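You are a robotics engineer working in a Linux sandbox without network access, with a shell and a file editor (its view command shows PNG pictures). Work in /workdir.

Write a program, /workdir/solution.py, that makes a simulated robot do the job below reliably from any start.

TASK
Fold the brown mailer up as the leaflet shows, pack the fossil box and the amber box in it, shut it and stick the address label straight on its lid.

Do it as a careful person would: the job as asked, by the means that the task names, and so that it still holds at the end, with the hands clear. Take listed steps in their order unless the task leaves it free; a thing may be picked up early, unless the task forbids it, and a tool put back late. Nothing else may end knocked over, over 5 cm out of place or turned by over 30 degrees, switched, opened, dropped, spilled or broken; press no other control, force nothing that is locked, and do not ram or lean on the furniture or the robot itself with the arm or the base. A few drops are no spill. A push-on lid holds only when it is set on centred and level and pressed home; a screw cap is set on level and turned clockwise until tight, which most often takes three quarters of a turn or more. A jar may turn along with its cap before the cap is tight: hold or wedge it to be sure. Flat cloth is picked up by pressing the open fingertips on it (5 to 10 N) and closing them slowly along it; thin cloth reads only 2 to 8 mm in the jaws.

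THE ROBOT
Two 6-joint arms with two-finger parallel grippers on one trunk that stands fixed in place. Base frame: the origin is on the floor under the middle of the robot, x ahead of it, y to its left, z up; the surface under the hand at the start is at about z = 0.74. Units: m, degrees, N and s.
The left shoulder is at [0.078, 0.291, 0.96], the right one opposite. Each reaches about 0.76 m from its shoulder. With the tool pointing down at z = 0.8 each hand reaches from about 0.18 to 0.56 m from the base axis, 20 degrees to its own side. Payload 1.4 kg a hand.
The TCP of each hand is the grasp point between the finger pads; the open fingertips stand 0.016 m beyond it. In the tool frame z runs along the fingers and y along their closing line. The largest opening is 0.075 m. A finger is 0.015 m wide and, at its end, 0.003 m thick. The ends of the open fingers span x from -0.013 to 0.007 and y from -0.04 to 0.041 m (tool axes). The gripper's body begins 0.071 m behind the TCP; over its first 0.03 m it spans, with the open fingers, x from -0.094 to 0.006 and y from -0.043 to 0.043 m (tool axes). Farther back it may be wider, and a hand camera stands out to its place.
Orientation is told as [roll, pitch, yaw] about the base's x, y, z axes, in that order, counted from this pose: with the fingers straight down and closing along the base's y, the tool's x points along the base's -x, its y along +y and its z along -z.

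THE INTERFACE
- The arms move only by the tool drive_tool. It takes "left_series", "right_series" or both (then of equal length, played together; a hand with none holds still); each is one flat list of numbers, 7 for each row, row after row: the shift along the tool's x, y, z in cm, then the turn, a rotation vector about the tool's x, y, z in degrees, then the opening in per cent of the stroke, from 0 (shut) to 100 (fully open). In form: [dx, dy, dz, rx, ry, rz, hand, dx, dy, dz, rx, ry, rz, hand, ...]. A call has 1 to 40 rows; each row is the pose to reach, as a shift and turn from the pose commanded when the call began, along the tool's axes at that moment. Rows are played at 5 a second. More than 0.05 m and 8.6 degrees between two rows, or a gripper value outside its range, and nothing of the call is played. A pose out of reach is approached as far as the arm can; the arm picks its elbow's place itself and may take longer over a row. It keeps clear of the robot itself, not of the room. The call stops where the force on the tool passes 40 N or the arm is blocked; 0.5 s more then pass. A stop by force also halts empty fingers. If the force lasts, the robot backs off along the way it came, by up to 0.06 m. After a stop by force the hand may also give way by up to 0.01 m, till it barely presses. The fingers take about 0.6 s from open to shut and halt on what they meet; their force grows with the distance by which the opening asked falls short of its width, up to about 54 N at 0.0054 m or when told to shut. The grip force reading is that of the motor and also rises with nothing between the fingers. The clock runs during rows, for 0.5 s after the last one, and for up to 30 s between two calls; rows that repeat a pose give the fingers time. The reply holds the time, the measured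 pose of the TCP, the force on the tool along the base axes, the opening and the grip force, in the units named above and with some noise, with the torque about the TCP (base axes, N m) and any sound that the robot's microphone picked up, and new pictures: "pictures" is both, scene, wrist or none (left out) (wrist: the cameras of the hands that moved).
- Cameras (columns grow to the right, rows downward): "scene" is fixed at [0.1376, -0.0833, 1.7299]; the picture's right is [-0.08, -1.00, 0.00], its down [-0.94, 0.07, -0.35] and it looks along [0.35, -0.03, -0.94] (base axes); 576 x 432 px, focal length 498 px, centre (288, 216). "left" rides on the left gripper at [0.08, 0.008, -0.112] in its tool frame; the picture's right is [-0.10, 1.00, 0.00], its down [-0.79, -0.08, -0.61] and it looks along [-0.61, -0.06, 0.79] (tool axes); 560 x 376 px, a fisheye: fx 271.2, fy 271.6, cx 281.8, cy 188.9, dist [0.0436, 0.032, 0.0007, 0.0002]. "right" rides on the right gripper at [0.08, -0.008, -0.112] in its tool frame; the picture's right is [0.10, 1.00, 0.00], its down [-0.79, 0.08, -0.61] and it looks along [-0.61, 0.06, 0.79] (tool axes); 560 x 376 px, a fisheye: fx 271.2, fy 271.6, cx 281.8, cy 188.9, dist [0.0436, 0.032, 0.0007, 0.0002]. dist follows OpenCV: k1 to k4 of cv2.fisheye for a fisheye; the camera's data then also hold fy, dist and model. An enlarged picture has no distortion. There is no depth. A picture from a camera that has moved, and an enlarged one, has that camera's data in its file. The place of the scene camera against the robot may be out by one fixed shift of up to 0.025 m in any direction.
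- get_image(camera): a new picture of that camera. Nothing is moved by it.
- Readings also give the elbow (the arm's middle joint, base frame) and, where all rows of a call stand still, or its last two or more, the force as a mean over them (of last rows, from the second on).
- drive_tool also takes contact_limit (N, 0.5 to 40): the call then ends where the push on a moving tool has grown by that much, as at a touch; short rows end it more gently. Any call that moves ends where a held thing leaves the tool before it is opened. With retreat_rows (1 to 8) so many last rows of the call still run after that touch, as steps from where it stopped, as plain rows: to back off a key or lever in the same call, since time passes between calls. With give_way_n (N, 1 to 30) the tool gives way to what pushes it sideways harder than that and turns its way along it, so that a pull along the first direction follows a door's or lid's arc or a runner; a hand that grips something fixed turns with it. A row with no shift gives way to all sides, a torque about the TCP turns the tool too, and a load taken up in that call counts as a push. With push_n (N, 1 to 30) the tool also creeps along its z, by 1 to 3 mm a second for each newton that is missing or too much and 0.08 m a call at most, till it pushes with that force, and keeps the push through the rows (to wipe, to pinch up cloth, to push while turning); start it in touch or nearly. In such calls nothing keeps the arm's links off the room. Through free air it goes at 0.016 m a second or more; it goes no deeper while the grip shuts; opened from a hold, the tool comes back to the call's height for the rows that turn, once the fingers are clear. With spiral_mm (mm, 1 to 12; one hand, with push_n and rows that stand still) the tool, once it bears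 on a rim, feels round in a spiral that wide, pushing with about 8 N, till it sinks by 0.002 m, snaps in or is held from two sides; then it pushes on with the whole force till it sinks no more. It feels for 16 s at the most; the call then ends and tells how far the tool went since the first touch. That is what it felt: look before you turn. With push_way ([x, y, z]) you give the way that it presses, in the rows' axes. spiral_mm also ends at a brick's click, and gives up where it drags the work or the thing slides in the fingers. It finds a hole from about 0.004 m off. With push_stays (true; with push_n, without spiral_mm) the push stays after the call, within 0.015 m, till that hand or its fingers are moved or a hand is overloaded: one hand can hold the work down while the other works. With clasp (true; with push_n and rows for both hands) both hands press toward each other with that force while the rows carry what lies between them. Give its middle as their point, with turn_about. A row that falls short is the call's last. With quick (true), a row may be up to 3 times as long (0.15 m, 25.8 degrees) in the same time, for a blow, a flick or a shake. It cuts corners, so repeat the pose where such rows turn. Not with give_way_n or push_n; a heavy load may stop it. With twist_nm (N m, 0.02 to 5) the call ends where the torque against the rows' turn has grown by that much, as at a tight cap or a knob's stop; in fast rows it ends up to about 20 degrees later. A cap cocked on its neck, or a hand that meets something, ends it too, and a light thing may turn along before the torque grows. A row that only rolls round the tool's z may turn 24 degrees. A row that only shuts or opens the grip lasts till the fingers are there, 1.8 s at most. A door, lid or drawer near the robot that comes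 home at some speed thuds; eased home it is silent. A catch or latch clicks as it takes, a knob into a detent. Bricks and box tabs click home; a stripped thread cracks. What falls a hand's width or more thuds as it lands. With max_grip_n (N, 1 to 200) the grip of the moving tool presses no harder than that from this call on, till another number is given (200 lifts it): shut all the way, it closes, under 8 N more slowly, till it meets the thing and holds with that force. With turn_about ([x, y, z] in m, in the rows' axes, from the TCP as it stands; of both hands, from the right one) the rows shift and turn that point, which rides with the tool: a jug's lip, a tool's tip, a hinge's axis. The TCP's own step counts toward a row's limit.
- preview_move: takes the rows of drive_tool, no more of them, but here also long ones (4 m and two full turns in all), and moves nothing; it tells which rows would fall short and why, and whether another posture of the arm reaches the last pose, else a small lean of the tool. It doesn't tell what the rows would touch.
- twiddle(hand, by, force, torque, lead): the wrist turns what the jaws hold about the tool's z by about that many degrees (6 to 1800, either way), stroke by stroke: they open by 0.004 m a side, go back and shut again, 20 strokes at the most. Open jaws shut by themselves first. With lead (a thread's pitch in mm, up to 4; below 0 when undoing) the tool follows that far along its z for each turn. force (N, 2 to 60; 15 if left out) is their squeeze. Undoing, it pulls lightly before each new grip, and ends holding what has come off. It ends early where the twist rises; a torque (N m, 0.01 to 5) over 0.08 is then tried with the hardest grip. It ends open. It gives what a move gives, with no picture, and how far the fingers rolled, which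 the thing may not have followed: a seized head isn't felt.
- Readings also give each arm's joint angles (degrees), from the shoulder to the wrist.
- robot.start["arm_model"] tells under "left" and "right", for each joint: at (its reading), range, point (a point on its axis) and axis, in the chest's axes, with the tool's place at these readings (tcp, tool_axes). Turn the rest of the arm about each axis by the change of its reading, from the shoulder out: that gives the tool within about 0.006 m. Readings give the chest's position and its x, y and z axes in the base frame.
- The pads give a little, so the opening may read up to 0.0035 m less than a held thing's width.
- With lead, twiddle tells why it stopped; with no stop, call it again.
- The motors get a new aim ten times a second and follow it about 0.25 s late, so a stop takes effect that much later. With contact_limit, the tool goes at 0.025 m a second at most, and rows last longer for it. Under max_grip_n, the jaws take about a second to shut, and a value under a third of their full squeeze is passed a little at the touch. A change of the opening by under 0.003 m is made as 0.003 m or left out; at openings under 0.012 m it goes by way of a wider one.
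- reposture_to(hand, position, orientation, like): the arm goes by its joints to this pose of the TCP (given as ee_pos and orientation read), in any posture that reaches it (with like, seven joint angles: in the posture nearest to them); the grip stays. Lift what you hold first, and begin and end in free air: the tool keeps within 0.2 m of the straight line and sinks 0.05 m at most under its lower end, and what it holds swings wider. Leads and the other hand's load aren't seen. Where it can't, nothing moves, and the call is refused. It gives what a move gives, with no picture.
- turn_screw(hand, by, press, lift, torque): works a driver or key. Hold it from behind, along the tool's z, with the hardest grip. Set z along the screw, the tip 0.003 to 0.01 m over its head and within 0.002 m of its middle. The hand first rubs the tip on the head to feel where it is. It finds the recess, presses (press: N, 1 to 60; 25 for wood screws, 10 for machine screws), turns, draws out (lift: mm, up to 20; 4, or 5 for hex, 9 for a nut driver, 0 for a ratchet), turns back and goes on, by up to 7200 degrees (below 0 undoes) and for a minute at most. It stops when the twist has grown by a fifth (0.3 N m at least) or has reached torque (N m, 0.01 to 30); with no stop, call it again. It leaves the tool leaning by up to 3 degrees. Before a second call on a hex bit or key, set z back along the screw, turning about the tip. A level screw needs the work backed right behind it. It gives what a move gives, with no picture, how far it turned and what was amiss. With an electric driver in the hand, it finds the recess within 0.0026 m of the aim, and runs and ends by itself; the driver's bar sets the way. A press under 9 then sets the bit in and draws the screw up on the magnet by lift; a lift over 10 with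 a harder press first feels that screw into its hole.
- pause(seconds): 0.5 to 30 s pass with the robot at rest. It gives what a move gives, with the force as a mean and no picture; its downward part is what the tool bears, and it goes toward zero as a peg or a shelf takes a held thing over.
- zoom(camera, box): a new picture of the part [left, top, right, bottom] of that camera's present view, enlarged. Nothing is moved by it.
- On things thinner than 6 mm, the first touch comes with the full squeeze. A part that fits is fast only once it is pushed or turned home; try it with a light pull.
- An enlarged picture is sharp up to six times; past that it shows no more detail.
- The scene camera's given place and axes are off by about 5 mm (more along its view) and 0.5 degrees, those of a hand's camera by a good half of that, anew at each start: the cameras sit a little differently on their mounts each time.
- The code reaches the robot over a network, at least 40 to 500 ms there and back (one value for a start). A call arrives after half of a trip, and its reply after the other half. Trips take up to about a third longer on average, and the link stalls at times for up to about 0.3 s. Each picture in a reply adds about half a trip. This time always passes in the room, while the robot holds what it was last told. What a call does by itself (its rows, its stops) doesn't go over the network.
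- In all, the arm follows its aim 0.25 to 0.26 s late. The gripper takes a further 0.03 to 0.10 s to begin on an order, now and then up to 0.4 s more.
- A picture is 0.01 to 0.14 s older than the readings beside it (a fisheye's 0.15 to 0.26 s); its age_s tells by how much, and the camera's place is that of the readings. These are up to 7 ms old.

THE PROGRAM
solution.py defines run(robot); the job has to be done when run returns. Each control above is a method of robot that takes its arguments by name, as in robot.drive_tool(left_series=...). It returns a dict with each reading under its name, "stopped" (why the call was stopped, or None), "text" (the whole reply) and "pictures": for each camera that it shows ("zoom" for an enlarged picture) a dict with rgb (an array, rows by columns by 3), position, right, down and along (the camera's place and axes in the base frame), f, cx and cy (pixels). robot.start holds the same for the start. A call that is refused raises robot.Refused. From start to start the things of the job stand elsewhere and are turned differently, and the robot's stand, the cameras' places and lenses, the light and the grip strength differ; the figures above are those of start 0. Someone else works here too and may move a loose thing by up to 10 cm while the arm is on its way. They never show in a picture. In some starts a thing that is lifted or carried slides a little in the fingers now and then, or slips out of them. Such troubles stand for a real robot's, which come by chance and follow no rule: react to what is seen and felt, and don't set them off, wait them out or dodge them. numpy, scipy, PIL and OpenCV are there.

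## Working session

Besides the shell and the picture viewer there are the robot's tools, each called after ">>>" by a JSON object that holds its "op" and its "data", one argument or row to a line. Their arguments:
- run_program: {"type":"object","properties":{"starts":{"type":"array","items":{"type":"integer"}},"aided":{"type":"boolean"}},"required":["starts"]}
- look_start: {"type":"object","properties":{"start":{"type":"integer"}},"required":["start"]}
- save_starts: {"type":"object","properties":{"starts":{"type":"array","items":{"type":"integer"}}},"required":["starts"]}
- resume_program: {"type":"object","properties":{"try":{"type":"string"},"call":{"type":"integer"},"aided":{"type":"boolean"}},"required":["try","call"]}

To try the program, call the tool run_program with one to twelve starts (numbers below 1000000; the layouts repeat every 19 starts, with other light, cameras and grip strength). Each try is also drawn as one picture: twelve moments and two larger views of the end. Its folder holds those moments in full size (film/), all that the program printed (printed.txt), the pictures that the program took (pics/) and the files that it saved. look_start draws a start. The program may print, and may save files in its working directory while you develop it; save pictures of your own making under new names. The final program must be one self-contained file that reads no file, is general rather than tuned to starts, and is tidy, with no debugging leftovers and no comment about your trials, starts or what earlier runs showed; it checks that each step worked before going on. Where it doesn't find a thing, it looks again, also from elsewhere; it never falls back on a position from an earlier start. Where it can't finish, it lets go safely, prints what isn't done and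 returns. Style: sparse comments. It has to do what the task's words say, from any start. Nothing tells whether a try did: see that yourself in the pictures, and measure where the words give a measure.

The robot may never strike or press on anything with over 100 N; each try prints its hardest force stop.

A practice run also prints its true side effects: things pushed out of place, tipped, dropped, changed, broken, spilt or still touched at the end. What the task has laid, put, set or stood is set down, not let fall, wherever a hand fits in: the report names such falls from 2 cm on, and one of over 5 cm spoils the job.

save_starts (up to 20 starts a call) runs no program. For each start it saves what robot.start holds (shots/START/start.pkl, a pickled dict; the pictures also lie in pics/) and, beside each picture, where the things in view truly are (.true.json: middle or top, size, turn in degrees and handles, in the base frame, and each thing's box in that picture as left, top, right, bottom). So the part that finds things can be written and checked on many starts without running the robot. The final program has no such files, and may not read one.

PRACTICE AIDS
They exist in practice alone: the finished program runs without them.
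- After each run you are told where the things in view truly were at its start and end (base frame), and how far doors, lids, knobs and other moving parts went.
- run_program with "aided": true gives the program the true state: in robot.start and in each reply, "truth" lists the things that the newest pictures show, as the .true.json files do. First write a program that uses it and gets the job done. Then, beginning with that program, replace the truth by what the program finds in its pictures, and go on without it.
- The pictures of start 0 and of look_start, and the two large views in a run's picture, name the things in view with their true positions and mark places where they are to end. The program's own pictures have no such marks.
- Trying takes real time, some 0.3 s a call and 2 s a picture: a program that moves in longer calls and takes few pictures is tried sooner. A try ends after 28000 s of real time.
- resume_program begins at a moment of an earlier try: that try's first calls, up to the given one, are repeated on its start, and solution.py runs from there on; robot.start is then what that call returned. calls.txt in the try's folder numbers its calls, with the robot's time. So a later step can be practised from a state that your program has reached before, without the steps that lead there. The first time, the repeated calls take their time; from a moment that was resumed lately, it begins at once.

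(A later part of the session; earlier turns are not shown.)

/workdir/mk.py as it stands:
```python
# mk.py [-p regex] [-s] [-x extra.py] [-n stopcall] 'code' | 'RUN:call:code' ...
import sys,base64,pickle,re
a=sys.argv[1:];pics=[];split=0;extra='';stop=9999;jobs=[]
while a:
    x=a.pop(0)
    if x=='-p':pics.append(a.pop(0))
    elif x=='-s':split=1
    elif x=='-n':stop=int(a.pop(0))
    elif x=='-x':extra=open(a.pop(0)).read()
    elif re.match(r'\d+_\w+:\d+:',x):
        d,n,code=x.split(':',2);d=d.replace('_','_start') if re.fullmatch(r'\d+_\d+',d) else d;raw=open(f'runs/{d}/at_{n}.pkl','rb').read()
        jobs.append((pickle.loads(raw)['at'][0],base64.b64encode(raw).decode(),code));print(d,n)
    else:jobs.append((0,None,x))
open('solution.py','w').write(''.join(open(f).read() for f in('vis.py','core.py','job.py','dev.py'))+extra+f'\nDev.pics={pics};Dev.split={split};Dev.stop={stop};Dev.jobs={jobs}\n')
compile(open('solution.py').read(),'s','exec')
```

```bash
cd /workdir && cat vis.py; cat dev.py; cat sum.sh
```

```text
import re
from contextlib import suppress
from copy import copy
from functools import partial
from itertools import product
import cv2
import numpy as np
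from scipy.ndimage import uniform_filter
from scipy.spatial.distance import cdist
from scipy.spatial.transform import Rotation as Rot
rad=np.radians
def Rv(v): return Rot.from_rotvec(v).as_matrix()
def rv(R): return Rot.from_matrix(R).as_rotvec()
def Rx(a): return Rv([rad(a),0,0])
def Ry(a): return Rv([0,rad(a),0])
def Rz(a): return Rv([0,0,rad(a)])
UP=np.array([0,0,1.])
def unit(v): return v/np.linalg.norm(v,axis=-1,keepdims=True)
def frame(R=np.eye(3),p=(0,0,0)):
    T=np.eye(4);T[:3,:3]=R;T[:3,3]=p;return T
def app(T,P): return np.asarray(P,float)@T[:3,:3].T+T[:3,3]
inv=np.linalg.inv;norm=np.linalg.norm
CARD=2.8
def _panels():
    def sym(h): return h+[(x,-y) for x,y in h[::-1]]
    notch=[(-112.6+10*np.sin(a),10*np.cos(a)) for a in rad([0,30,60,85])]
    ear=[(56,82.4),(56.4,128.4),(60,132.2),(94.8,132.2),(108.5,107),(110.2,82.4)]
    wing=[(115.5,74.7),(116.5,82),(120,90),(126,98),(135,106.5),(146,114.5),(158.8,122.2),(192.4,122.2),(208.5,74.7)]
    P={'base':(None,0,0,sym([(-54,85.6),(54,85.6)])),
       'front':('base',0,-54,sym([(-54,82.4),(-112.6,82.4)]+notch)),
       'back':('base',0,54,sym([(54,82.4),(112.9,82.4)])),
       'lid':('back',0,112.9,sym([(112.9,74.7),(216,74.7)])),
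       'tuck':('lid',0,216,sym([(216,69.3),(250,69.3),(258,66.5),(265,60),(268.4,50)]))}
    for s,k in((1,'L'),(-1,'R')):
        m=lambda pts,sx=1:[(sx*x,s*y) for x,y in pts]
        tab=lambda c:[(c+9.5,207.2),(c+8,209.8),(c-8,209.8),(c-9.5,207.2)]
        P['earF'+k]=('front',1,s*82.4,m(ear,-1));P['earB'+k]=('back',1,s*82.4,m(ear))
        P['wing'+k]=('lid',1,s*74.7,m(wing))
        P['outer'+k]=('base',1,s*85.6,m([(-54,85.6),(-55,90),(-55,144.7),(55,144.7),(55,90),(54,85.6)]))
        P['top'+k]=('outer'+k,1,s*144.7,m([(-51,144.7),(51,144.7),(51,151.5),(-51,151.5)]))
        P['inner'+k]=('top'+k,1,s*151.5,m([(-51,151.5),(51,151.5),(48,207.2)]+tab(28)+tab(-28)+[(-48,207.2)]))
    return P
PANELS=_panels(); NAMES=list(PANELS)
SLOTS=[[(x+a*11.1,y+b*2.15) for a,b in((-1,-1),(1,-1),(1,1),(-1,1))] for x in(-28.2,28.2) for y in(-78.7,78.7)]
MAP=np.full((1700,1800),-1,np.int16)
def _cell(P): return (np.asarray(P)[...,:2]+[130,225])*4
for i,n in enumerate(NAMES): cv2.fillPoly(MAP,[np.round((_cell(PANELS[n][3])[:,::-1]-.5)*16).astype('i4')],i,shift=4)
for sl in SLOTS: cv2.fillPoly(MAP,[np.round((_cell(sl)[:,::-1]-.5)*16).astype('i4')],-1,shift=4)
def panel_at(P):
    c=np.clip(np.nan_to_num(_cell(P)),0,[1699,1799]).astype(int); return MAP[c[...,0],c[...,1]]
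def fold(ang):
    T={}
    for n,(par,ax,at,_) in PANELS.items():
        if par is None: T[n]=np.eye(4);continue
        a=rad(ang.get(n,0))*np.sign(at); c,s=np.cos(a),np.sin(a)
        R=np.eye(3);R[ax,ax]=R[2,2]=c;R[2,ax]=s;R[ax,2]=-s
        p=np.array([0,0,CARD/2]);p[ax]=at
        T[n]=T[par]@frame(R,p-R@p)
    return T
def _edges(step=2.5):
    E=[]
    for i,poly in [(i,PANELS[n][3]) for i,n in enumerate(NAMES)]+[(0,s) for s in SLOTS]:
        poly=np.array(poly,float)
        for a,b in zip(poly,np.roll(poly,-1,0)):
            L=np.linalg.norm(b-a);k=int(round(L/step))
            for t in(np.arange(k)+.5)/max(k,1):
                p=a+(b-a)*t;d=(b-a)/L;n=np.array([d[1],-d[0]])
                if panel_at(p+n*.8)==i:n=-n
                E.append([i,*p,*n,panel_at(p+n*.8),panel_at(p+n*3.2)])
    return np.array(E)
EDGES=_edges()
def cast(T,eye,dirs,skip=None):
    best=np.full(dirs.shape[:-1],np.inf);who=np.full(best.shape,-1)
    for i,n in enumerate(NAMES):
        Ti=inv(T[n]);o=app(Ti,eye);d=dirs@Ti[:3,:3].T
        t=(CARD/2-o[2])/np.where(abs(d[...,2])<1e-9,1e-9,d[...,2])
        ok=(t>0)&(t<best)&(panel_at(o+t[...,None]*d)==i)
        if skip is not None: ok&=skip!=i
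        best=np.where(ok,t,best);who[ok]=i
    return best,who
class Cam:
    def __init__(s,c):
        U,_,V=np.linalg.svd(np.c_[c['right'],c['down'],c['along']])
        s.T=frame(U@V,np.array(c['position'])*1000);s.rgb=c['rgb'];s.raw=c
        s.f=np.array([c['f'],c.get('fy',c['f'])]);s.c=np.array([c['cx'],c['cy']])-.5
        s.k=c.get('dist') if c.get('model')=='fisheye' else None
        L=np.log(cv2.GaussianBlur(s.rgb.astype('f4'),(0,0),.7)+4)
        s.feat=np.dstack([L[...,0]-L[...,2],L.mean(2),L[...,0]-L[...,1]])
        s.grain=np.median(abs(s.feat[2:,:,0]-s.feat[:-2,:,0])*np.exp(s.feat[1:-1,:,1]))
    def evidence(s,a,b,inner,outer,on_card):
        """How much the step from a to b looks like the card's edge."""
        tint=b[...,0]-a[...,0];light=abs(b[...,1]-a[...,1]);noise=s.grain*np.exp(-np.maximum(a[...,1],b[...,1]))
        g=np.where(on_card,light/.1,np.maximum(tint-1.5*noise,0)/.05+light/.25)-noise/.1
        return g*(inner[...,0]>s.card-.16)*((outer[...,0]>s.card-.16)|(outer[...,1]>inner[...,1]+.3))
    def px(s,P):
        xy=P[...,:2];z=P[...,2:]
        if s.k is None: return s.c+s.f*xy/np.maximum(z,1e-3)
        r=np.linalg.norm(xy,axis=-1,keepdims=True)+1e-9;t=np.arctan2(r,z);u=t*t;k=s.k
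        return s.c+s.f*xy/r*t*(1+u*(k[0]+u*(k[1]+u*(k[2]+u*k[3]))))
    def ray(s,uv):
        m=(np.asarray(uv,float)-s.c)/s.f
        if s.k is None: return unit(np.concatenate([m,np.ones_like(m[...,:1])],-1))
        r=np.linalg.norm(m,axis=-1,keepdims=True)+1e-9;t=r.copy();k=s.k
        for _ in range(8):u=t*t;t=r/(1+u*(k[0]+u*(k[1]+u*(k[2]+u*k[3]))))
        return np.concatenate([m/r*np.sin(t),np.cos(t)],-1)
    def sample(s,uv,img=None):
        uv=np.clip(uv,-1e4,1e4).astype('f4')
        return cv2.remap(s.feat if img is None else img,uv[...,0],uv[...,1],cv2.INTER_LINEAR,borderMode=cv2.BORDER_REPLICATE)
    def inside(s,uv,m=2):
        h,w=s.rgb.shape[:2];return (uv[...,0]>m)&(uv[...,0]<w-1-m)&(uv[...,1]>m)&(uv[...,1]<h-1-m)
def twist(x): return frame(Rv(x[3:6]/200),x[:3])
def dot(a,b): return (a*b).sum(-1,keepdims=True)
HINGES=NAMES[1:]
PARENT=[-1]+[NAMES.index(PANELS[n][0]) for n in HINGES]
def _line(i): return [i]+_line(PARENT[i]) if i>0 else []
OWNER=EDGES[:,0].astype(int);SLOT=(abs(EDGES[:,1])<45)&(abs(abs(EDGES[:,2])-78.7)<3)
CARRIED=np.array([[j in _line(i) for j in range(1,len(NAMES))] for i in OWNER])
CREASE=np.array([i if k>=0 and PARENT[i]==k else k if k>0 and PARENT[k]==i else 0 for i,k in EDGES[:,[0,5]].astype(int)])
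class Outline:
    """The mailer's visible edges in one picture; y = camera twist (6) and crease angles."""
    def __init__(s,cam,C0,y,use=True):
        C=twist(y)@C0;eye=inv(C)[:3,3];T=fold(dict(zip(HINGES,y[6:])));TT=np.array([T[n] for n in NAMES]);A=TT[OWNER];up=A[:,:3,2]
        P=A[:,:3,0]*EDGES[:,1:2]+A[:,:3,1]*EDGES[:,2:3]+up*CARD/2+A[:,:3,3];n=A[:,:3,0]*EDGES[:,3:4]+A[:,:3,1]*EDGES[:,4:5]
        view=unit(eye-P);facing=np.sign(dot(view,up));bend=np.clip(np.r_[0,y[6:]][CREASE],0,110)[:,None]
        hollow=(bend>20)&(facing>0);side=np.where((dot(view,n)>0)&~hollow&~SLOT[:,None],-facing,facing)
        P=P+CARD/2*(side*up-hollow*n*np.tan(rad(bend/2)));t=np.cross(n,up);out=np.cross(t,view)
        ok=use&(norm(out,axis=1)>.3)&cam.inside(cam.px(app(C,P)),6)&(app(C,P)[:,2]>20)&((CREASE==0)|(bend[:,0]>20))
        out=unit(out)*np.sign(dot(out,n+side*up*~hollow));i=np.flatnonzero(ok)
        i=i[np.diff(np.cumsum(np.minimum(norm(cam.px(app(C,P[i]+t[i]*2.5))-cam.px(app(C,P[i])),axis=1)/6,1))//1,prepend=0)>0];dist=norm(P[i]-eye,axis=1)
        depth,who=cast(T,eye,np.stack([P[i],P[i]+out[i]*2.5])-eye,np.stack([OWNER[i],0*i-1]))
        level=(abs(dot(TT[who[1],:3,2],up[i]))[:,0]>.9)&((depth[1]-1)*dist<15)
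        keep=(depth[0]>1-3/dist)&((who[1]<0)|~level|SLOT[i]);i=i[keep];s.on_card=(who[1][keep]>=0)|SLOT[i];s.weight=np.where(s.on_card&~SLOT[i],.6,1);s.i=i;s.cam=cam
        Pc=app(C,P[i]);s.uv=cam.px(Pc);s.t=unit(cam.px(app(C,P[i]+t[i]*.5))-s.uv);s.n=s.t[:,::-1]*[1,-1]
        s.n*=np.sign(dot(cam.px(app(C,P[i]+out[i]*.5))-s.uv,s.n));s.P=P[i];s.Pc=Pc;s.C=C;s.T=T
        s.weight/=np.maximum(1-cdist(s.uv,s.uv)/6,0).sum(1)
    def jacobian(s,n=None):
        G=np.hstack([dot(s.cam.px(s.Pc+e*.01)-s.uv,s.n if n is None else n)/.01 for e in np.eye(3)]);cols=[]
        for name in HINGES:
            _,ax,at,_=PANELS[name];pivot=np.array([0,0,CARD/2]);pivot[ax]=at
            axis=s.T[name][:3,1-ax]*np.sign(at)*(2*ax-1)*rad(1)
            cols.append(dot(G@s.C[:3,:3],np.cross(axis,s.P-app(s.T[name],pivot))))
        return np.hstack([G,np.cross(s.Pc,G)/200,np.hstack(cols)*CARRIED[s.i]])
    def match(s,w):
        """Offset of the best edge within w pixels, its strength, and whether the spot is in view."""
        d=np.arange(-w-3,w+3.1,.5);line=s.uv[:,None]+s.n[:,None]*d[:,None]
        f=np.mean([s.cam.sample(line+s.t[:,None]*a) for a in(-2,0,2)],0)
        g=s.cam.evidence(f[:,4:-8],f[:,8:-4],f[:,:-12],f[:,12:],s.on_card[:,None]);d=d[6:-6]
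        k=(np.minimum(g,1+g/4)*np.exp(-.5*(d/w)**2)).argmax(1);r=np.arange(len(k));m=np.clip(k,1,len(d)-2)
        a,b,c=g[r,m-1],g[r,m],g[r,m+1]
        return d[m]+.5*np.clip(.5*(a-c)/np.minimum(a-2*b+c,-1e-6),-1,1),b*(k==m),f[:,0,0]>s.cam.card-.18
    def score(s,w):
        if len(s.i)==0:return 0
        off,g,seen=s.match(w);hit=np.clip(2*g-.6,0,1)*np.exp(-.5*(off/w)**2)
        return ((1.3*hit-.3)*s.weight*seen).sum()
def refine(outline,y,y0,W0,widths):
    for w in widths:
        o=outline(y)
        if len(o.i)<10:return y,0*W0,0,0
        off,g,seen=o.match(w);J=o.jacobian()[g>.5];off=off[g>.5];dy=0*y;sg=max(.5,w/5)
        for _ in range(4):
            r=J@dy-off;W=1/(1+(r/sg)**2)**2/(3*sg)**2;H=J.T@(J*W[:,None])
            dy=dy-np.linalg.solve(H+W0,J.T@(W*r)+W0@(y+dy-y0))
        y=y+dy
    hits=(abs(r)<1).sum();return y,H,hits,hits/max(np.sum(seen),1)
RNG=np.random.default_rng(0)
def edge_distances(cam):
    """Distance to the nearest edge of card, for each of 12 directions."""
    h,w=cam.rgb.shape[:2];uv=np.dstack(np.meshgrid(np.arange(w),np.arange(h))).astype('f4');G=[]
    N=np.array([[np.cos(a),np.sin(a)] for a in rad(np.arange(0,360,30))],'f4')
    for n in N[:6]:
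        f=np.mean([cam.sample(uv+n[::-1]*np.float32([a,-a])) for a in(-2,0,2)],0);f=[cam.sample(uv+n*k,f) for k in(-1,1,-3,3)]
        G.append([cam.evidence(*f,False),cam.evidence(f[1],f[0],f[3],f[2],False)])
    G=np.concatenate(np.swapaxes(G,0,1));top=G.max(0)*.85
    return np.array([cv2.distanceTransform((~((g>.6)&(g>top)&(g>=cam.sample(uv+n,g))&(g>=cam.sample(uv-n,g)))).astype('u1'),cv2.DIST_L2,3) for g,n in zip(G,N)])
def search(o,D,y0,S,count=2500):
    """A few good poses within the prior, by annealed sampling."""
    Ju,Jv=(o.jacobian(e) for e in np.eye(2));layer=np.round(np.arctan2(o.n[:,1],o.n[:,0])/rad(30)).astype(int)%12
    L=np.linalg.cholesky(S);Ju,Jv=(Ju@L).astype('f4'),(Jv@L).astype('f4');H=(Ju.T@Ju+Jv.T@Jv)/len(Ju);e,V=np.linalg.eigh(H)
    Z=RNG.standard_normal((count,len(y0))).astype('f4')
    for s in np.geomspace(np.clip(e.sum()**.5/2,3,12),1.5,7):
        u=np.clip(o.uv[:,0]+Z@Ju.T+.5,0,D.shape[2]-1).astype(int);v=np.clip(o.uv[:,1]+Z@Jv.T+.5,0,D.shape[1]-1).astype(int)
        best=Z[np.argsort((Z*Z).sum(1)/2-1/(1+(D[layer,v,u]/s)**2)@o.weight)[:count//25]]
        Z=np.repeat(best,25,0);Z+=RNG.standard_normal(Z.shape)*np.minimum(.5,.5*s/np.sqrt(abs(e)+1e-9))*RNG.random((count,1))@V.T
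    return y0+best[[0,1,5,20]]@L.T
def best_angle(cam,C0,y,j,middle,sd):
    """The state with crease j at the angle that fits best."""
    pixels=abs(Outline(cam,C0,y).jacobian()[:,6+j]);step=np.clip(5/max(np.percentile(pixels,97),.1),1,3) if len(pixels) else 3
    tries=[np.r_[y[:6+j],a,y[7+j:]] for a in np.arange(max(-36,middle-4*sd),min(175,middle+4*sd),step)]
    return max(tries,key=lambda y:Outline(cam,C0,y).score(4)-min(((y[6+j]-middle)/sd)**2/2,4),default=y)
def fit_mailer(cam,C0,y0,S):
    W0=inv(S);sd=np.sqrt(np.diag(S));cost=lambda y:(y-y0)@W0@(y-y0)/2
    o=Outline(cam,C0,y0)
    if len(o.i)<10:return y0,0*W0,0,0
    inner=cam.sample((o.uv-o.n*12)[None])[0,:,0];inner=inner[inner>.2]
    if len(inner)<10:return y0,0*W0,0,0
    cam.card=np.percentile(inner,35);firm=~(CARRIED&(sd[6:]>4)).any(1);o=Outline(cam,C0,y0,firm)
    starts=[y0]
    if len(o.i)>10:starts+=list(search(o,edge_distances(cam),y0,S))
    y=max((refine(lambda y:Outline(cam,C0,y,firm),np.where(sd>4*np.r_[[99]*6,[1]*16],y0,y),y0,W0,(6,4,3))[0] for y in starts),key=lambda y:Outline(cam,C0,y,firm).score(2)-cost(y))
    for j in np.flatnonzero(sd[6:]>4):y=best_angle(cam,C0,y,j,y0[6+j],sd[6+j])
    return refine(lambda y:Outline(cam,C0,y),y,y0,W0,(5,3,2,2))
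def densify(P,step):
    P=np.asarray(P,float);d=np.r_[0,np.cumsum(np.linalg.norm(np.diff(P,axis=0),axis=1))]
    return np.array([np.interp(np.arange(0,d[-1],step),d,c) for c in P.T]).T
FINGER_OUTLINE=densify([(-22.5,0,-1),(-17.2,0,5.6),(-13.6,0,9.8),(-9,0,14.4),(-6,0,16.2),(2.5,0,16.4),(4,1.2,16),(4,2.1,15.5),(4,5.7,-4)],1)
def camera_place(cam,mount,width):
    rows,rhs=[],[]
    for side in(-1,1):
        at=lambda P:cam.px(app(inv(mount),(np.array(P)+[0,width/2,0])*[1,side,1]))
        uv=at(FINGER_OUTLINE);t=unit(np.gradient(uv,axis=0));n=np.c_[t[:,1],-t[:,0]]*side;shift=np.zeros(2)
        for reach,step in((50,2),(3,.25)):
            g=np.arange(-reach,reach+.1,step);S=shift+np.stack(np.meshgrid(g,g),-1).reshape(-1,1,2)
            d=cam.sample(uv+S+n*step/2+n)[...,0]-cam.sample(uv+S-n*step/2-n)[...,0]
            score=np.tanh(d/.3).mean(1);shift=S[score.argmax(),0]
        d=mount[:3,:3]@cam.ray(at([4,1.2,16])+shift);A=np.eye(3)-np.outer(d,d)
        rows.append(A);rhs.append(A@[4,side*(width/2+1.2),16])
    A,y=np.vstack(rows),np.concatenate(rhs);o=np.linalg.lstsq(A,y,rcond=None)[0]
    return o,np.abs(A@o-y).max(),score.max()
TABLE=740
FOSSIL,AMBER,LABEL='fossil box','amber box','address label'
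SIZE={FOSSIL:(70,50,17),AMBER:(66,46,17),LABEL:(75,70,0)};FOOT={FOSSIL:745,AMBER:745,LABEL:815}
def ramp(v,a,b): return np.clip((v-a)/(b-a),0,1)
def rectangle(length,width,x=0): return np.array([(x+a*length/2,b*width/2) for a,b in((-1,-1),(1,-1),(1,1),(-1,1))])
def wood(feat): return np.median(feat[(feat[...,0]>.3)&(feat[...,1]>3.5)],0)
def likeness(feat,name,table):
    tint,light,red=np.moveaxis(feat,-1,0);grey=ramp(tint,table[0]*.75,table[0]*.45)
    if name==FOSSIL:return ramp(tint,-.08,-.3)*ramp(light,table[1]-2.1,table[1]-1.7)
    if name==AMBER:return ramp(red,table[2]+.05,table[2]+.17)*ramp(tint,table[0],table[0]+.2)
    return grey*np.clip((light-table[1]+.1)/.5,-1,1.4)
class Block:
    """The silhouette of a box or the label in one picture; y = camera twist (6) and the edges' bloom."""
    def __init__(s,cam,C0,y,name):
        C=twist(y)@C0;length,width,height=SIZE[name];s.cam=cam
        corners=app(C,[(*p,z) for p in rectangle(length,width) for z in(0,height)])
        hull=corners[cv2.convexHull((corners[:,:2]/np.maximum(corners[:,2:],1)).astype('f4'),returnPoints=False)[:,0]];Pc,t=[],[]
        for a,b in zip(hull,np.roll(hull,-1,0)):
            k=int(norm(cam.px(a)-cam.px(b))/4);Pc+=[a+(b-a)*(j+1)/(k+1) for j in range(k)];t+=[unit(b-a)]*k
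        Pc,t=np.reshape(Pc,(-1,3)),np.reshape(t,(-1,3));s.i=np.flatnonzero(cam.inside(cam.px(Pc),6));s.Pc=Pc[s.i];s.uv=cam.px(s.Pc)
        s.t=unit(cam.px(s.Pc+t[s.i]*.5)-s.uv);s.n=s.t[:,::-1]*[1,-1];s.n*=np.sign(dot(s.n,s.uv-cam.px(corners.mean(0))));s.bloom=3*y[6]*s.n
    def jacobian(s):
        G=np.hstack([dot(s.cam.px(s.Pc+e*.01)-s.uv,s.n)/.01 for e in np.eye(3)]);return np.c_[G,np.cross(s.Pc,G)/200,np.full(len(G),3)]
    def step(s,uv,w): return s.cam.sample(uv-s.n*w,s.cam.like)-s.cam.sample(uv+s.n*w,s.cam.like)
    def match(s,w):
        d=np.arange(-w,w+.1,.5);line=s.uv+s.bloom+s.n*d[:,None,None];g=np.mean([s.step(line+s.t*a,k) for a in(-1.5,0,1.5) for k in(1,2)],0)
        k=(g*np.exp(-.3*(d[:,None]/w)**2)).argmax(0);r=np.arange(len(k));m=np.clip(k,1,len(d)-2);a,b,c=g[m-1,r],g[m,r],g[m+1,r]
        return d[m]+.5*np.clip(.5*(a-c)/np.minimum(a-2*b+c,-1e-6),-1,1),2*b*(k==m),k>=0
def fit_thing(cam,C0,y0,S,name):
    cam.like=likeness(cam.feat,name,wood(cam.feat)).astype('f4');outline=lambda y:Block(cam,C0,y,name);o=outline(y0)
    if len(o.i)<10:return y0,0*S,0,0
    centre=C0[:3,3];J=np.array([cam.px(app(twist(e*.01),centre))-cam.px(centre) for e in np.eye(7)]).T/.01;V=J@S@J.T
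    g=np.linspace(-3.5,3.5,45);Z=np.stack(np.meshgrid(g,g),-1).reshape(-1,2);shift=Z@np.linalg.cholesky(V).T
    score=np.mean([o.step(o.uv+shift[:,None],k) for k in(2,4,7)],(0,2))-.01*(Z*Z).sum(1)
    return refine(outline,y0+S@J.T@np.linalg.solve(V,shift[score.argmax()]),y0,inv(S),(9,6,4,3,2))
CELL=3
GRID=np.stack(np.meshgrid(np.arange(0,850,CELL),np.arange(-620,620,CELL),indexing='ij'),-1)
def top_view(cam,C,z):
    uv=cam.px(app(inv(C),np.dstack([GRID,GRID[...,0]*0+z])));return cam.sample(uv),cam.inside(uv)
def paint(polygons,yaw,half):
    mask=np.zeros((2*half+1,2*half+1),'u1')
    for p in polygons:cv2.fillPoly(mask,[np.round((np.array(p)@Rz(yaw)[:2,:2].T/CELL+half)[:,::-1]*16).astype('i4')],1,shift=4)
    return mask
def best_match(template,yaws,allowed):
    """Score, x, y and yaw of the best place for a template, which yields pairs of an image and a mask to average it over."""
    found=[]
    for yaw in yaws:
        score=sum(cv2.filter2D(image.astype('f4'),-1,mask/mask.sum(),borderType=cv2.BORDER_CONSTANT) for image,mask in template(yaw))*allowed
        found.append((score.max(),*GRID.reshape(-1,2)[score.argmax()],yaw))
    return max(found)
def grown(mask,k): return cv2.dilate(mask,cv2.getStructuringElement(cv2.MORPH_ELLIPSE,(2*k+1,2*k+1)))
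def seen_at(points,eye): return(eye+(points-eye)*eye[2]/(eye[2]-points[:,2:]))[:,:2]
def spot_mailer(cam,C,ang,near):
    top,seen=top_view(cam,C,TABLE);table=wood(top[seen]);tint=top[...,0];known=seen&(tint>table[0]*.45)&(tint<table[0]+.3)
    blur=lambda v:cv2.GaussianBlur(v.astype('f4'),(0,0),15);image=np.tanh((blur(tint*known)/(blur(known)+1e-3)-tint)/.06)*known
    T=fold(ang);panels=[app(T[n],[(*p,CARD) for p in PANELS[n][3]]) for n in NAMES];eye=C[:3,3]-[*near,TABLE]
    def template(yaw):
        mask=paint([seen_at(p,eye@Rz(yaw)) for p in panels],yaw,100)
        return(image,mask&grown(1-mask,5)),(-image,grown(mask,5)-mask)
    return best_match(template,range(-60,61,3),norm(GRID-near,axis=-1)<260)
def spot_board(cam,C):
    top,seen=top_view(cam,C,TABLE);grey=abs(likeness(top,LABEL,wood(top[seen])))**.3*seen
    def template(yaw):
        board=paint([rectangle(40,400,20)],yaw,85);return(grey,board),(-grey,paint([rectangle(70,470,5)],yaw,85)&(1-board))
    return best_match(template,range(-30,31,3),(GRID[...,0]>450)&(abs(GRID[...,1])<250))
def spot_edge(cam,C):
    top,seen=top_view(cam,C,TABLE);bare=(top[...,0]>wood(top[seen])[0]*.5)&seen
    return GRID[(bare[:,abs(GRID[0,:,1])<200].mean(1)>.6).argmax(),0,0]
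def spot_address(cam,C,lid):
    top,seen=top_view(cam,C,lid[2,3]);image=likeness(top,LABEL,wood(top[seen]))*seen;yaw=np.degrees(np.arctan2(lid[1,0],lid[0,0]))
    mask=paint([rectangle(*SIZE[LABEL][:2])],yaw,30)
    return best_match(lambda _:((image,mask),(-image,grown(mask,4)-mask)),[yaw],norm(GRID-lid[:2,3],axis=-1)<70)[:3]
def spot_thing(cam,C,name,allowed):
    length,width,height=SIZE[name];top,seen=top_view(cam,C,FOOT[name]+height*.7);image=likeness(top,name,wood(top[seen]))*seen
    mask=lambda yaw:paint([rectangle(length,width)],yaw,80)
    def box(yaw): return(image,mask(yaw)&grown(1-mask(yaw),4)),(-image,grown(mask(yaw),5)-mask(yaw))
    if name!=LABEL:return best_match(box,range(-90,90,5),allowed)
    score,*near,_=best_match(box,range(-45,45,9),allowed);eye=C[:3,3]-[*near,FOOT[LABEL]]
    def on_feeder(yaw):
        e=eye@Rz(yaw);corners=np.array([(*p,z) for p in rectangle(120,118,45) for z in(0,TABLE-FOOT[LABEL])])
        body=paint([cv2.convexHull(seen_at(corners,e).astype('f4'))[:,0]],yaw,80)|mask(yaw);dark=np.minimum(abs(image)*3,1)
        return(*box(yaw),(dark,body-mask(yaw)),(-dark,grown(body,12)-grown(body,2)))
    return(score,*best_match(on_feeder,range(-70,71,4),norm(GRID-near,axis=-1)<15)[1:])
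# development harness (not part of the final program)
import pickle,base64,traceback,sys,time
np.set_printoptions(precision=1,suppress=True,linewidth=200)
TRUE_NAMES={'front wall':'front','back wall':'back','lid':'lid','tuck flap':'tuck',**{f'{a} {b}':c+a[0].upper() for a in('left','right') for b,c in(('front ear','earF'),('back ear','earB'),('lid wing','wing'),('outer wall','outer'),('wall top','top'),('inner wall','inner'))}}
class Dev:log=open('log.txt','w');now={};stage=0;seen={};R=[0,0];pics=();n=0;clock=0;until=None;split=False;ck=None
def LOG(*a):print(*a,file=Dev.log,flush=True)
class Counted:
    def __init__(s,r): s.r_=r;s.start=r.start;s.Refused=r.Refused
    def __getattr__(s,k):
        def f(**a):
            if Dev.n>=Dev.stop:Dev.stop=9999;raise KeyError('stop')
            try:out=getattr(s.r_,k)(**a)
            except s.Refused as e:LOG('   REFUSED',str(e)[:200]);raise
            Dev.n+=1;Dev.clock=out.get('clock',Dev.clock);t=out.get('truth')
            if t and out.get('pictures'):
                Dev.now={x['name']:x for x in(t['things'] if isinstance(t,dict) else t)}
                for name,x in Dev.now.items():
                    if 'centre' in x and 'mailer' not in name and Dev.stage<(9 if name==LABEL else 6):
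                        c=np.array(x['centre'])*1000;old=Dev.seen.setdefault(name,c)
                        if norm(c-old)>3:LOG('*',Dev.n,'MOVED',name,(c-old).round());Dev.seen[name]=c
            if 'left_force' in out:Dev.R=[round(norm(out[k+'_force'])) for k in('left','right')]
            ex=[l for l in out['text'].split('\n') if k=='drive_tool' and not l.startswith(('left_','right_','clock','chest','left joints','right joints','truth','stops so far'))]
            if ex:LOG('   TEXT',str(ex)[:230])
            return out
        return f
def truths():return {TRUE_NAMES[k[13:]]:x['now'] for k,x in Dev.now.items() if k[13:] in TRUE_NAMES and 'now' in x}
def caller():
    f=sys._getframe(2);o=[]
    while f and len(o)<2:
        n=f.f_code.co_name
        if n not in('go','move','swing','go','<lambda>','sight','look','survey','attempt','_attempt','<dictcomp>'):o.append(n)
        f=f.f_back
    return '<'.join(o)
def angles(b,all=True):
    t=truths();return ' '.join(f"{k}={a:.0f}"+(f'({t[k]:.0f})' if k in t else '') for k,a in b.ang.items() if max(abs(a),abs(t.get(k,0)))>3 and(k not in b.fixed or abs(a-t.get(k,a))>3))
_go,_fit,_fm,_ft,_attempt,_best=Rig.go,Rig.fit,fit_mailer,fit_thing,attempt,best_place
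def go(s,paths,**k):
    who=caller();pic=any(re.search(p,who) for p in Dev.pics) and not who.startswith('aside')
    if pic and Dev.split and len(paths)==1 and len(listed(*paths.values()))>3 and not sys._getframe(1).f_code.co_name=='swing':
        for w in listed(*paths.values()):go(s,{h:w for h in paths},**k)
        return
    _go(s,paths,**k,**({'pictures':'both'} if pic else{}))
    for h in paths if not who.startswith('aside') else():
        w=s.now(h);LOG('  ',Dev.n,who,HAND[h][0],w.p.round(),'err',s.tip(h)-w.p,'F',s.force(h),'w',round(s.A[h].w,1),*(['R',*Dev.R] if max(Dev.R)>26 else[]),*([f'{k}={v:.0f}' for k,v in truths().items() if abs(v)>3 and k not in s.fixed] if pic else[]))
def dumped(f):
    def g(cam,C0,y0,S,*name):
        out=f(cam,C0,y0,S,*name);Dev.hits=out[2:];pickle.dump((cam.raw,C0,y0,S,out[0],name[0] if name else truths()),open(f'fit_{Dev.n:03d}.pkl','wb'));return out
    return g
def fit(s,cam,C,J,loose,thing):
    h=LEFT if J[:,9:39].any() else RIGHT if J[:,39:69].any() else 0;old=s.tip(h) if h else 0;share=_fit(s,cam,C,J,loose,thing);m=Dev.now.get(thing or 'brown mailer');k=THING if thing else 0
    est=np.r_[s.x[k:k+2],np.degrees(s.x[k+2])];err=m and est-[*np.array(m['centre'][:2])*1000,m['yaw']+90]
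    LOG(' L',Dev.n,HAND.get(h,'scene'),'FAILED'*(not share),'%d/%.2f'%Dev.hits,thing or '',est.round(),'err',err if m else '-',*(['tip',s.tip(h)-old] if h else[]),'' if thing else angles(s));return share
def attempt(b,what,step,done=lambda:True,tries=3):
    def loud():
        save(b)
        try:step()
        except Trouble as t:LOG('* TROUBLE',Dev.n,what,':',t,[f.name for f in traceback.extract_tb(t.__traceback__)][1:-1]);raise
    def said():
        ok=done();LOG('*',Dev.n,what,'ok' if ok else 'NOT OK',np.r_[b.x[:2],np.degrees(b.x[2])].round(),angles(b));return ok
    return _attempt(b,what,loud,said,tries)
def best_place(b,steps,later=()):
    t=time.time();w,p=_best(b,steps,later);LOG(' plan',getattr(steps[0],'func',steps[0]).__name__,getattr(steps[0],'keywords',''),b.x[:3]*[1,1,57.3],round(w),(p*[1,1,57.3]).round(),comfort(b,steps,np.array([b.x[:3],p])),round(time.time()-t,1));return w,p
Rig.go,Rig.fit,fit_mailer,fit_thing=go,fit,dumped(_fm),dumped(_ft)
def save(b):
    d={n:v for n,v in vars(b).items() if n not in('r','A','eye')};d['put_back']=b.put_back and vars(b.put_back);d['parked']={h:vars(w) for h,w in b.parked.items()};d['A']={h:{n:vars(v) if n in('goal','K') else v for n,v in vars(a).items()} for h,a in b.A.items()}
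    d['eye']={n:v for n,v in vars(b.eye).items() if n not in('rgb','feat','raw')};d['at']=Dev.clock,Dev.n;pickle.dump(d,open(f'at_{Dev.n}.pkl','wb'))
def rest(b,first=0,until=None):
    for k in range(first,until or len(STAGES)):Dev.stage=k;save(b);LOG('* STAGE',k,'call',Dev.n,'t',Dev.clock,STAGES[k].__name__);STAGES[k](b)
    save(b)
def restore(robot,d):
    mk=lambda c,v:(lambda o:(vars(o).update(v),o)[1])(c.__new__(c));b=mk(Rig,{'carrying':set(),**d});b.put_back=d.get('put_back') and mk(P,d['put_back']);b.parked={h:mk(P,w) for h,w in d['parked'].items()};b.r=robot;b.eye=mk(Cam,d['eye']);b.eye.rgb=np.zeros((432,576,3));b.A={h:mk(Arm,v) for h,v in d['A'].items()}
    for h,k in ARM.items():a=b.A[h];a.K=mk(Kin,a.K);a.goal=mk(P,a.goal);a.x=b.x[k:k+30]
    return b
def run(robot):
    robot=Counted(robot)
    try:
        clock,ck,code=min(Dev.jobs,key=lambda j:abs(j[0]-robot.start['clock']))
        if ck:b=restore(robot,pickle.loads(base64.b64decode(ck)));Dev.clock,Dev.n=b.at
        else:b=Rig(robot)
        exec(code,{**globals(),'b':b});save(b);LOG('* ALL DONE',Dev.n,Dev.clock)
    except Exception as e:LOG('* END',Dev.n,repr(e)[:200],[(f.name,f.lineno) for f in traceback.extract_tb(e.__traceback__)][-4:])
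    robot.get_image(camera='scene');LOG('* truth',' '.join(f'{k}={v:.0f}' for k,v in truths().items() if abs(v)>3))
# sum.sh N [regex]: short summary of the last N runs
for d in $(ls -d runs/* | tail -${1:-1}); do echo "== $d"; grep -E "^\*|TEXT|REFUSED|FAILED${2:+|$2}" $d/log.txt | grep -Ev "click, click|STAGE|(moving|finding) the mailer ok|holding the front wall ok${V:+|$V}" | sed -E 's/the commanded pose is now the measured one//;s/\(the readings are from after the stop\)//;s/  +/ /g;s/\. / /g;s/\.\]/]/g' | cut -c1-${W:-170}; done
```

```bash
cd /workdir && python3 mk.py 'rest(b)' && mkdir -p old/v101 && cp vis.py core.py job.py old/v101/ && python3 -m pyflakes solution.py 2>&1 | head; python3 -c "import black" ; python3 -c "import autopep8"; python3 -c "import yapf"; python3 --version; df -h /workdir | tail -1
```

```text
python3.13: No module named pyflakes
Python 3.13.15
/dev/vda        252G   11G   72G  13% /Traceback (most recent call last):
  File "<string>", line 1, in <module>
    import black
ModuleNotFoundError: No module named 'black'
Traceback (most recent call last):
  File "<string>", line 1, in <module>
    import autopep8
ModuleNotFoundError: No module named 'autopep8'
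Traceback (most recent call last):
  File "<string>", line 1, in <module>
    import yapf
ModuleNotFoundError: No module named 'yapf'
```

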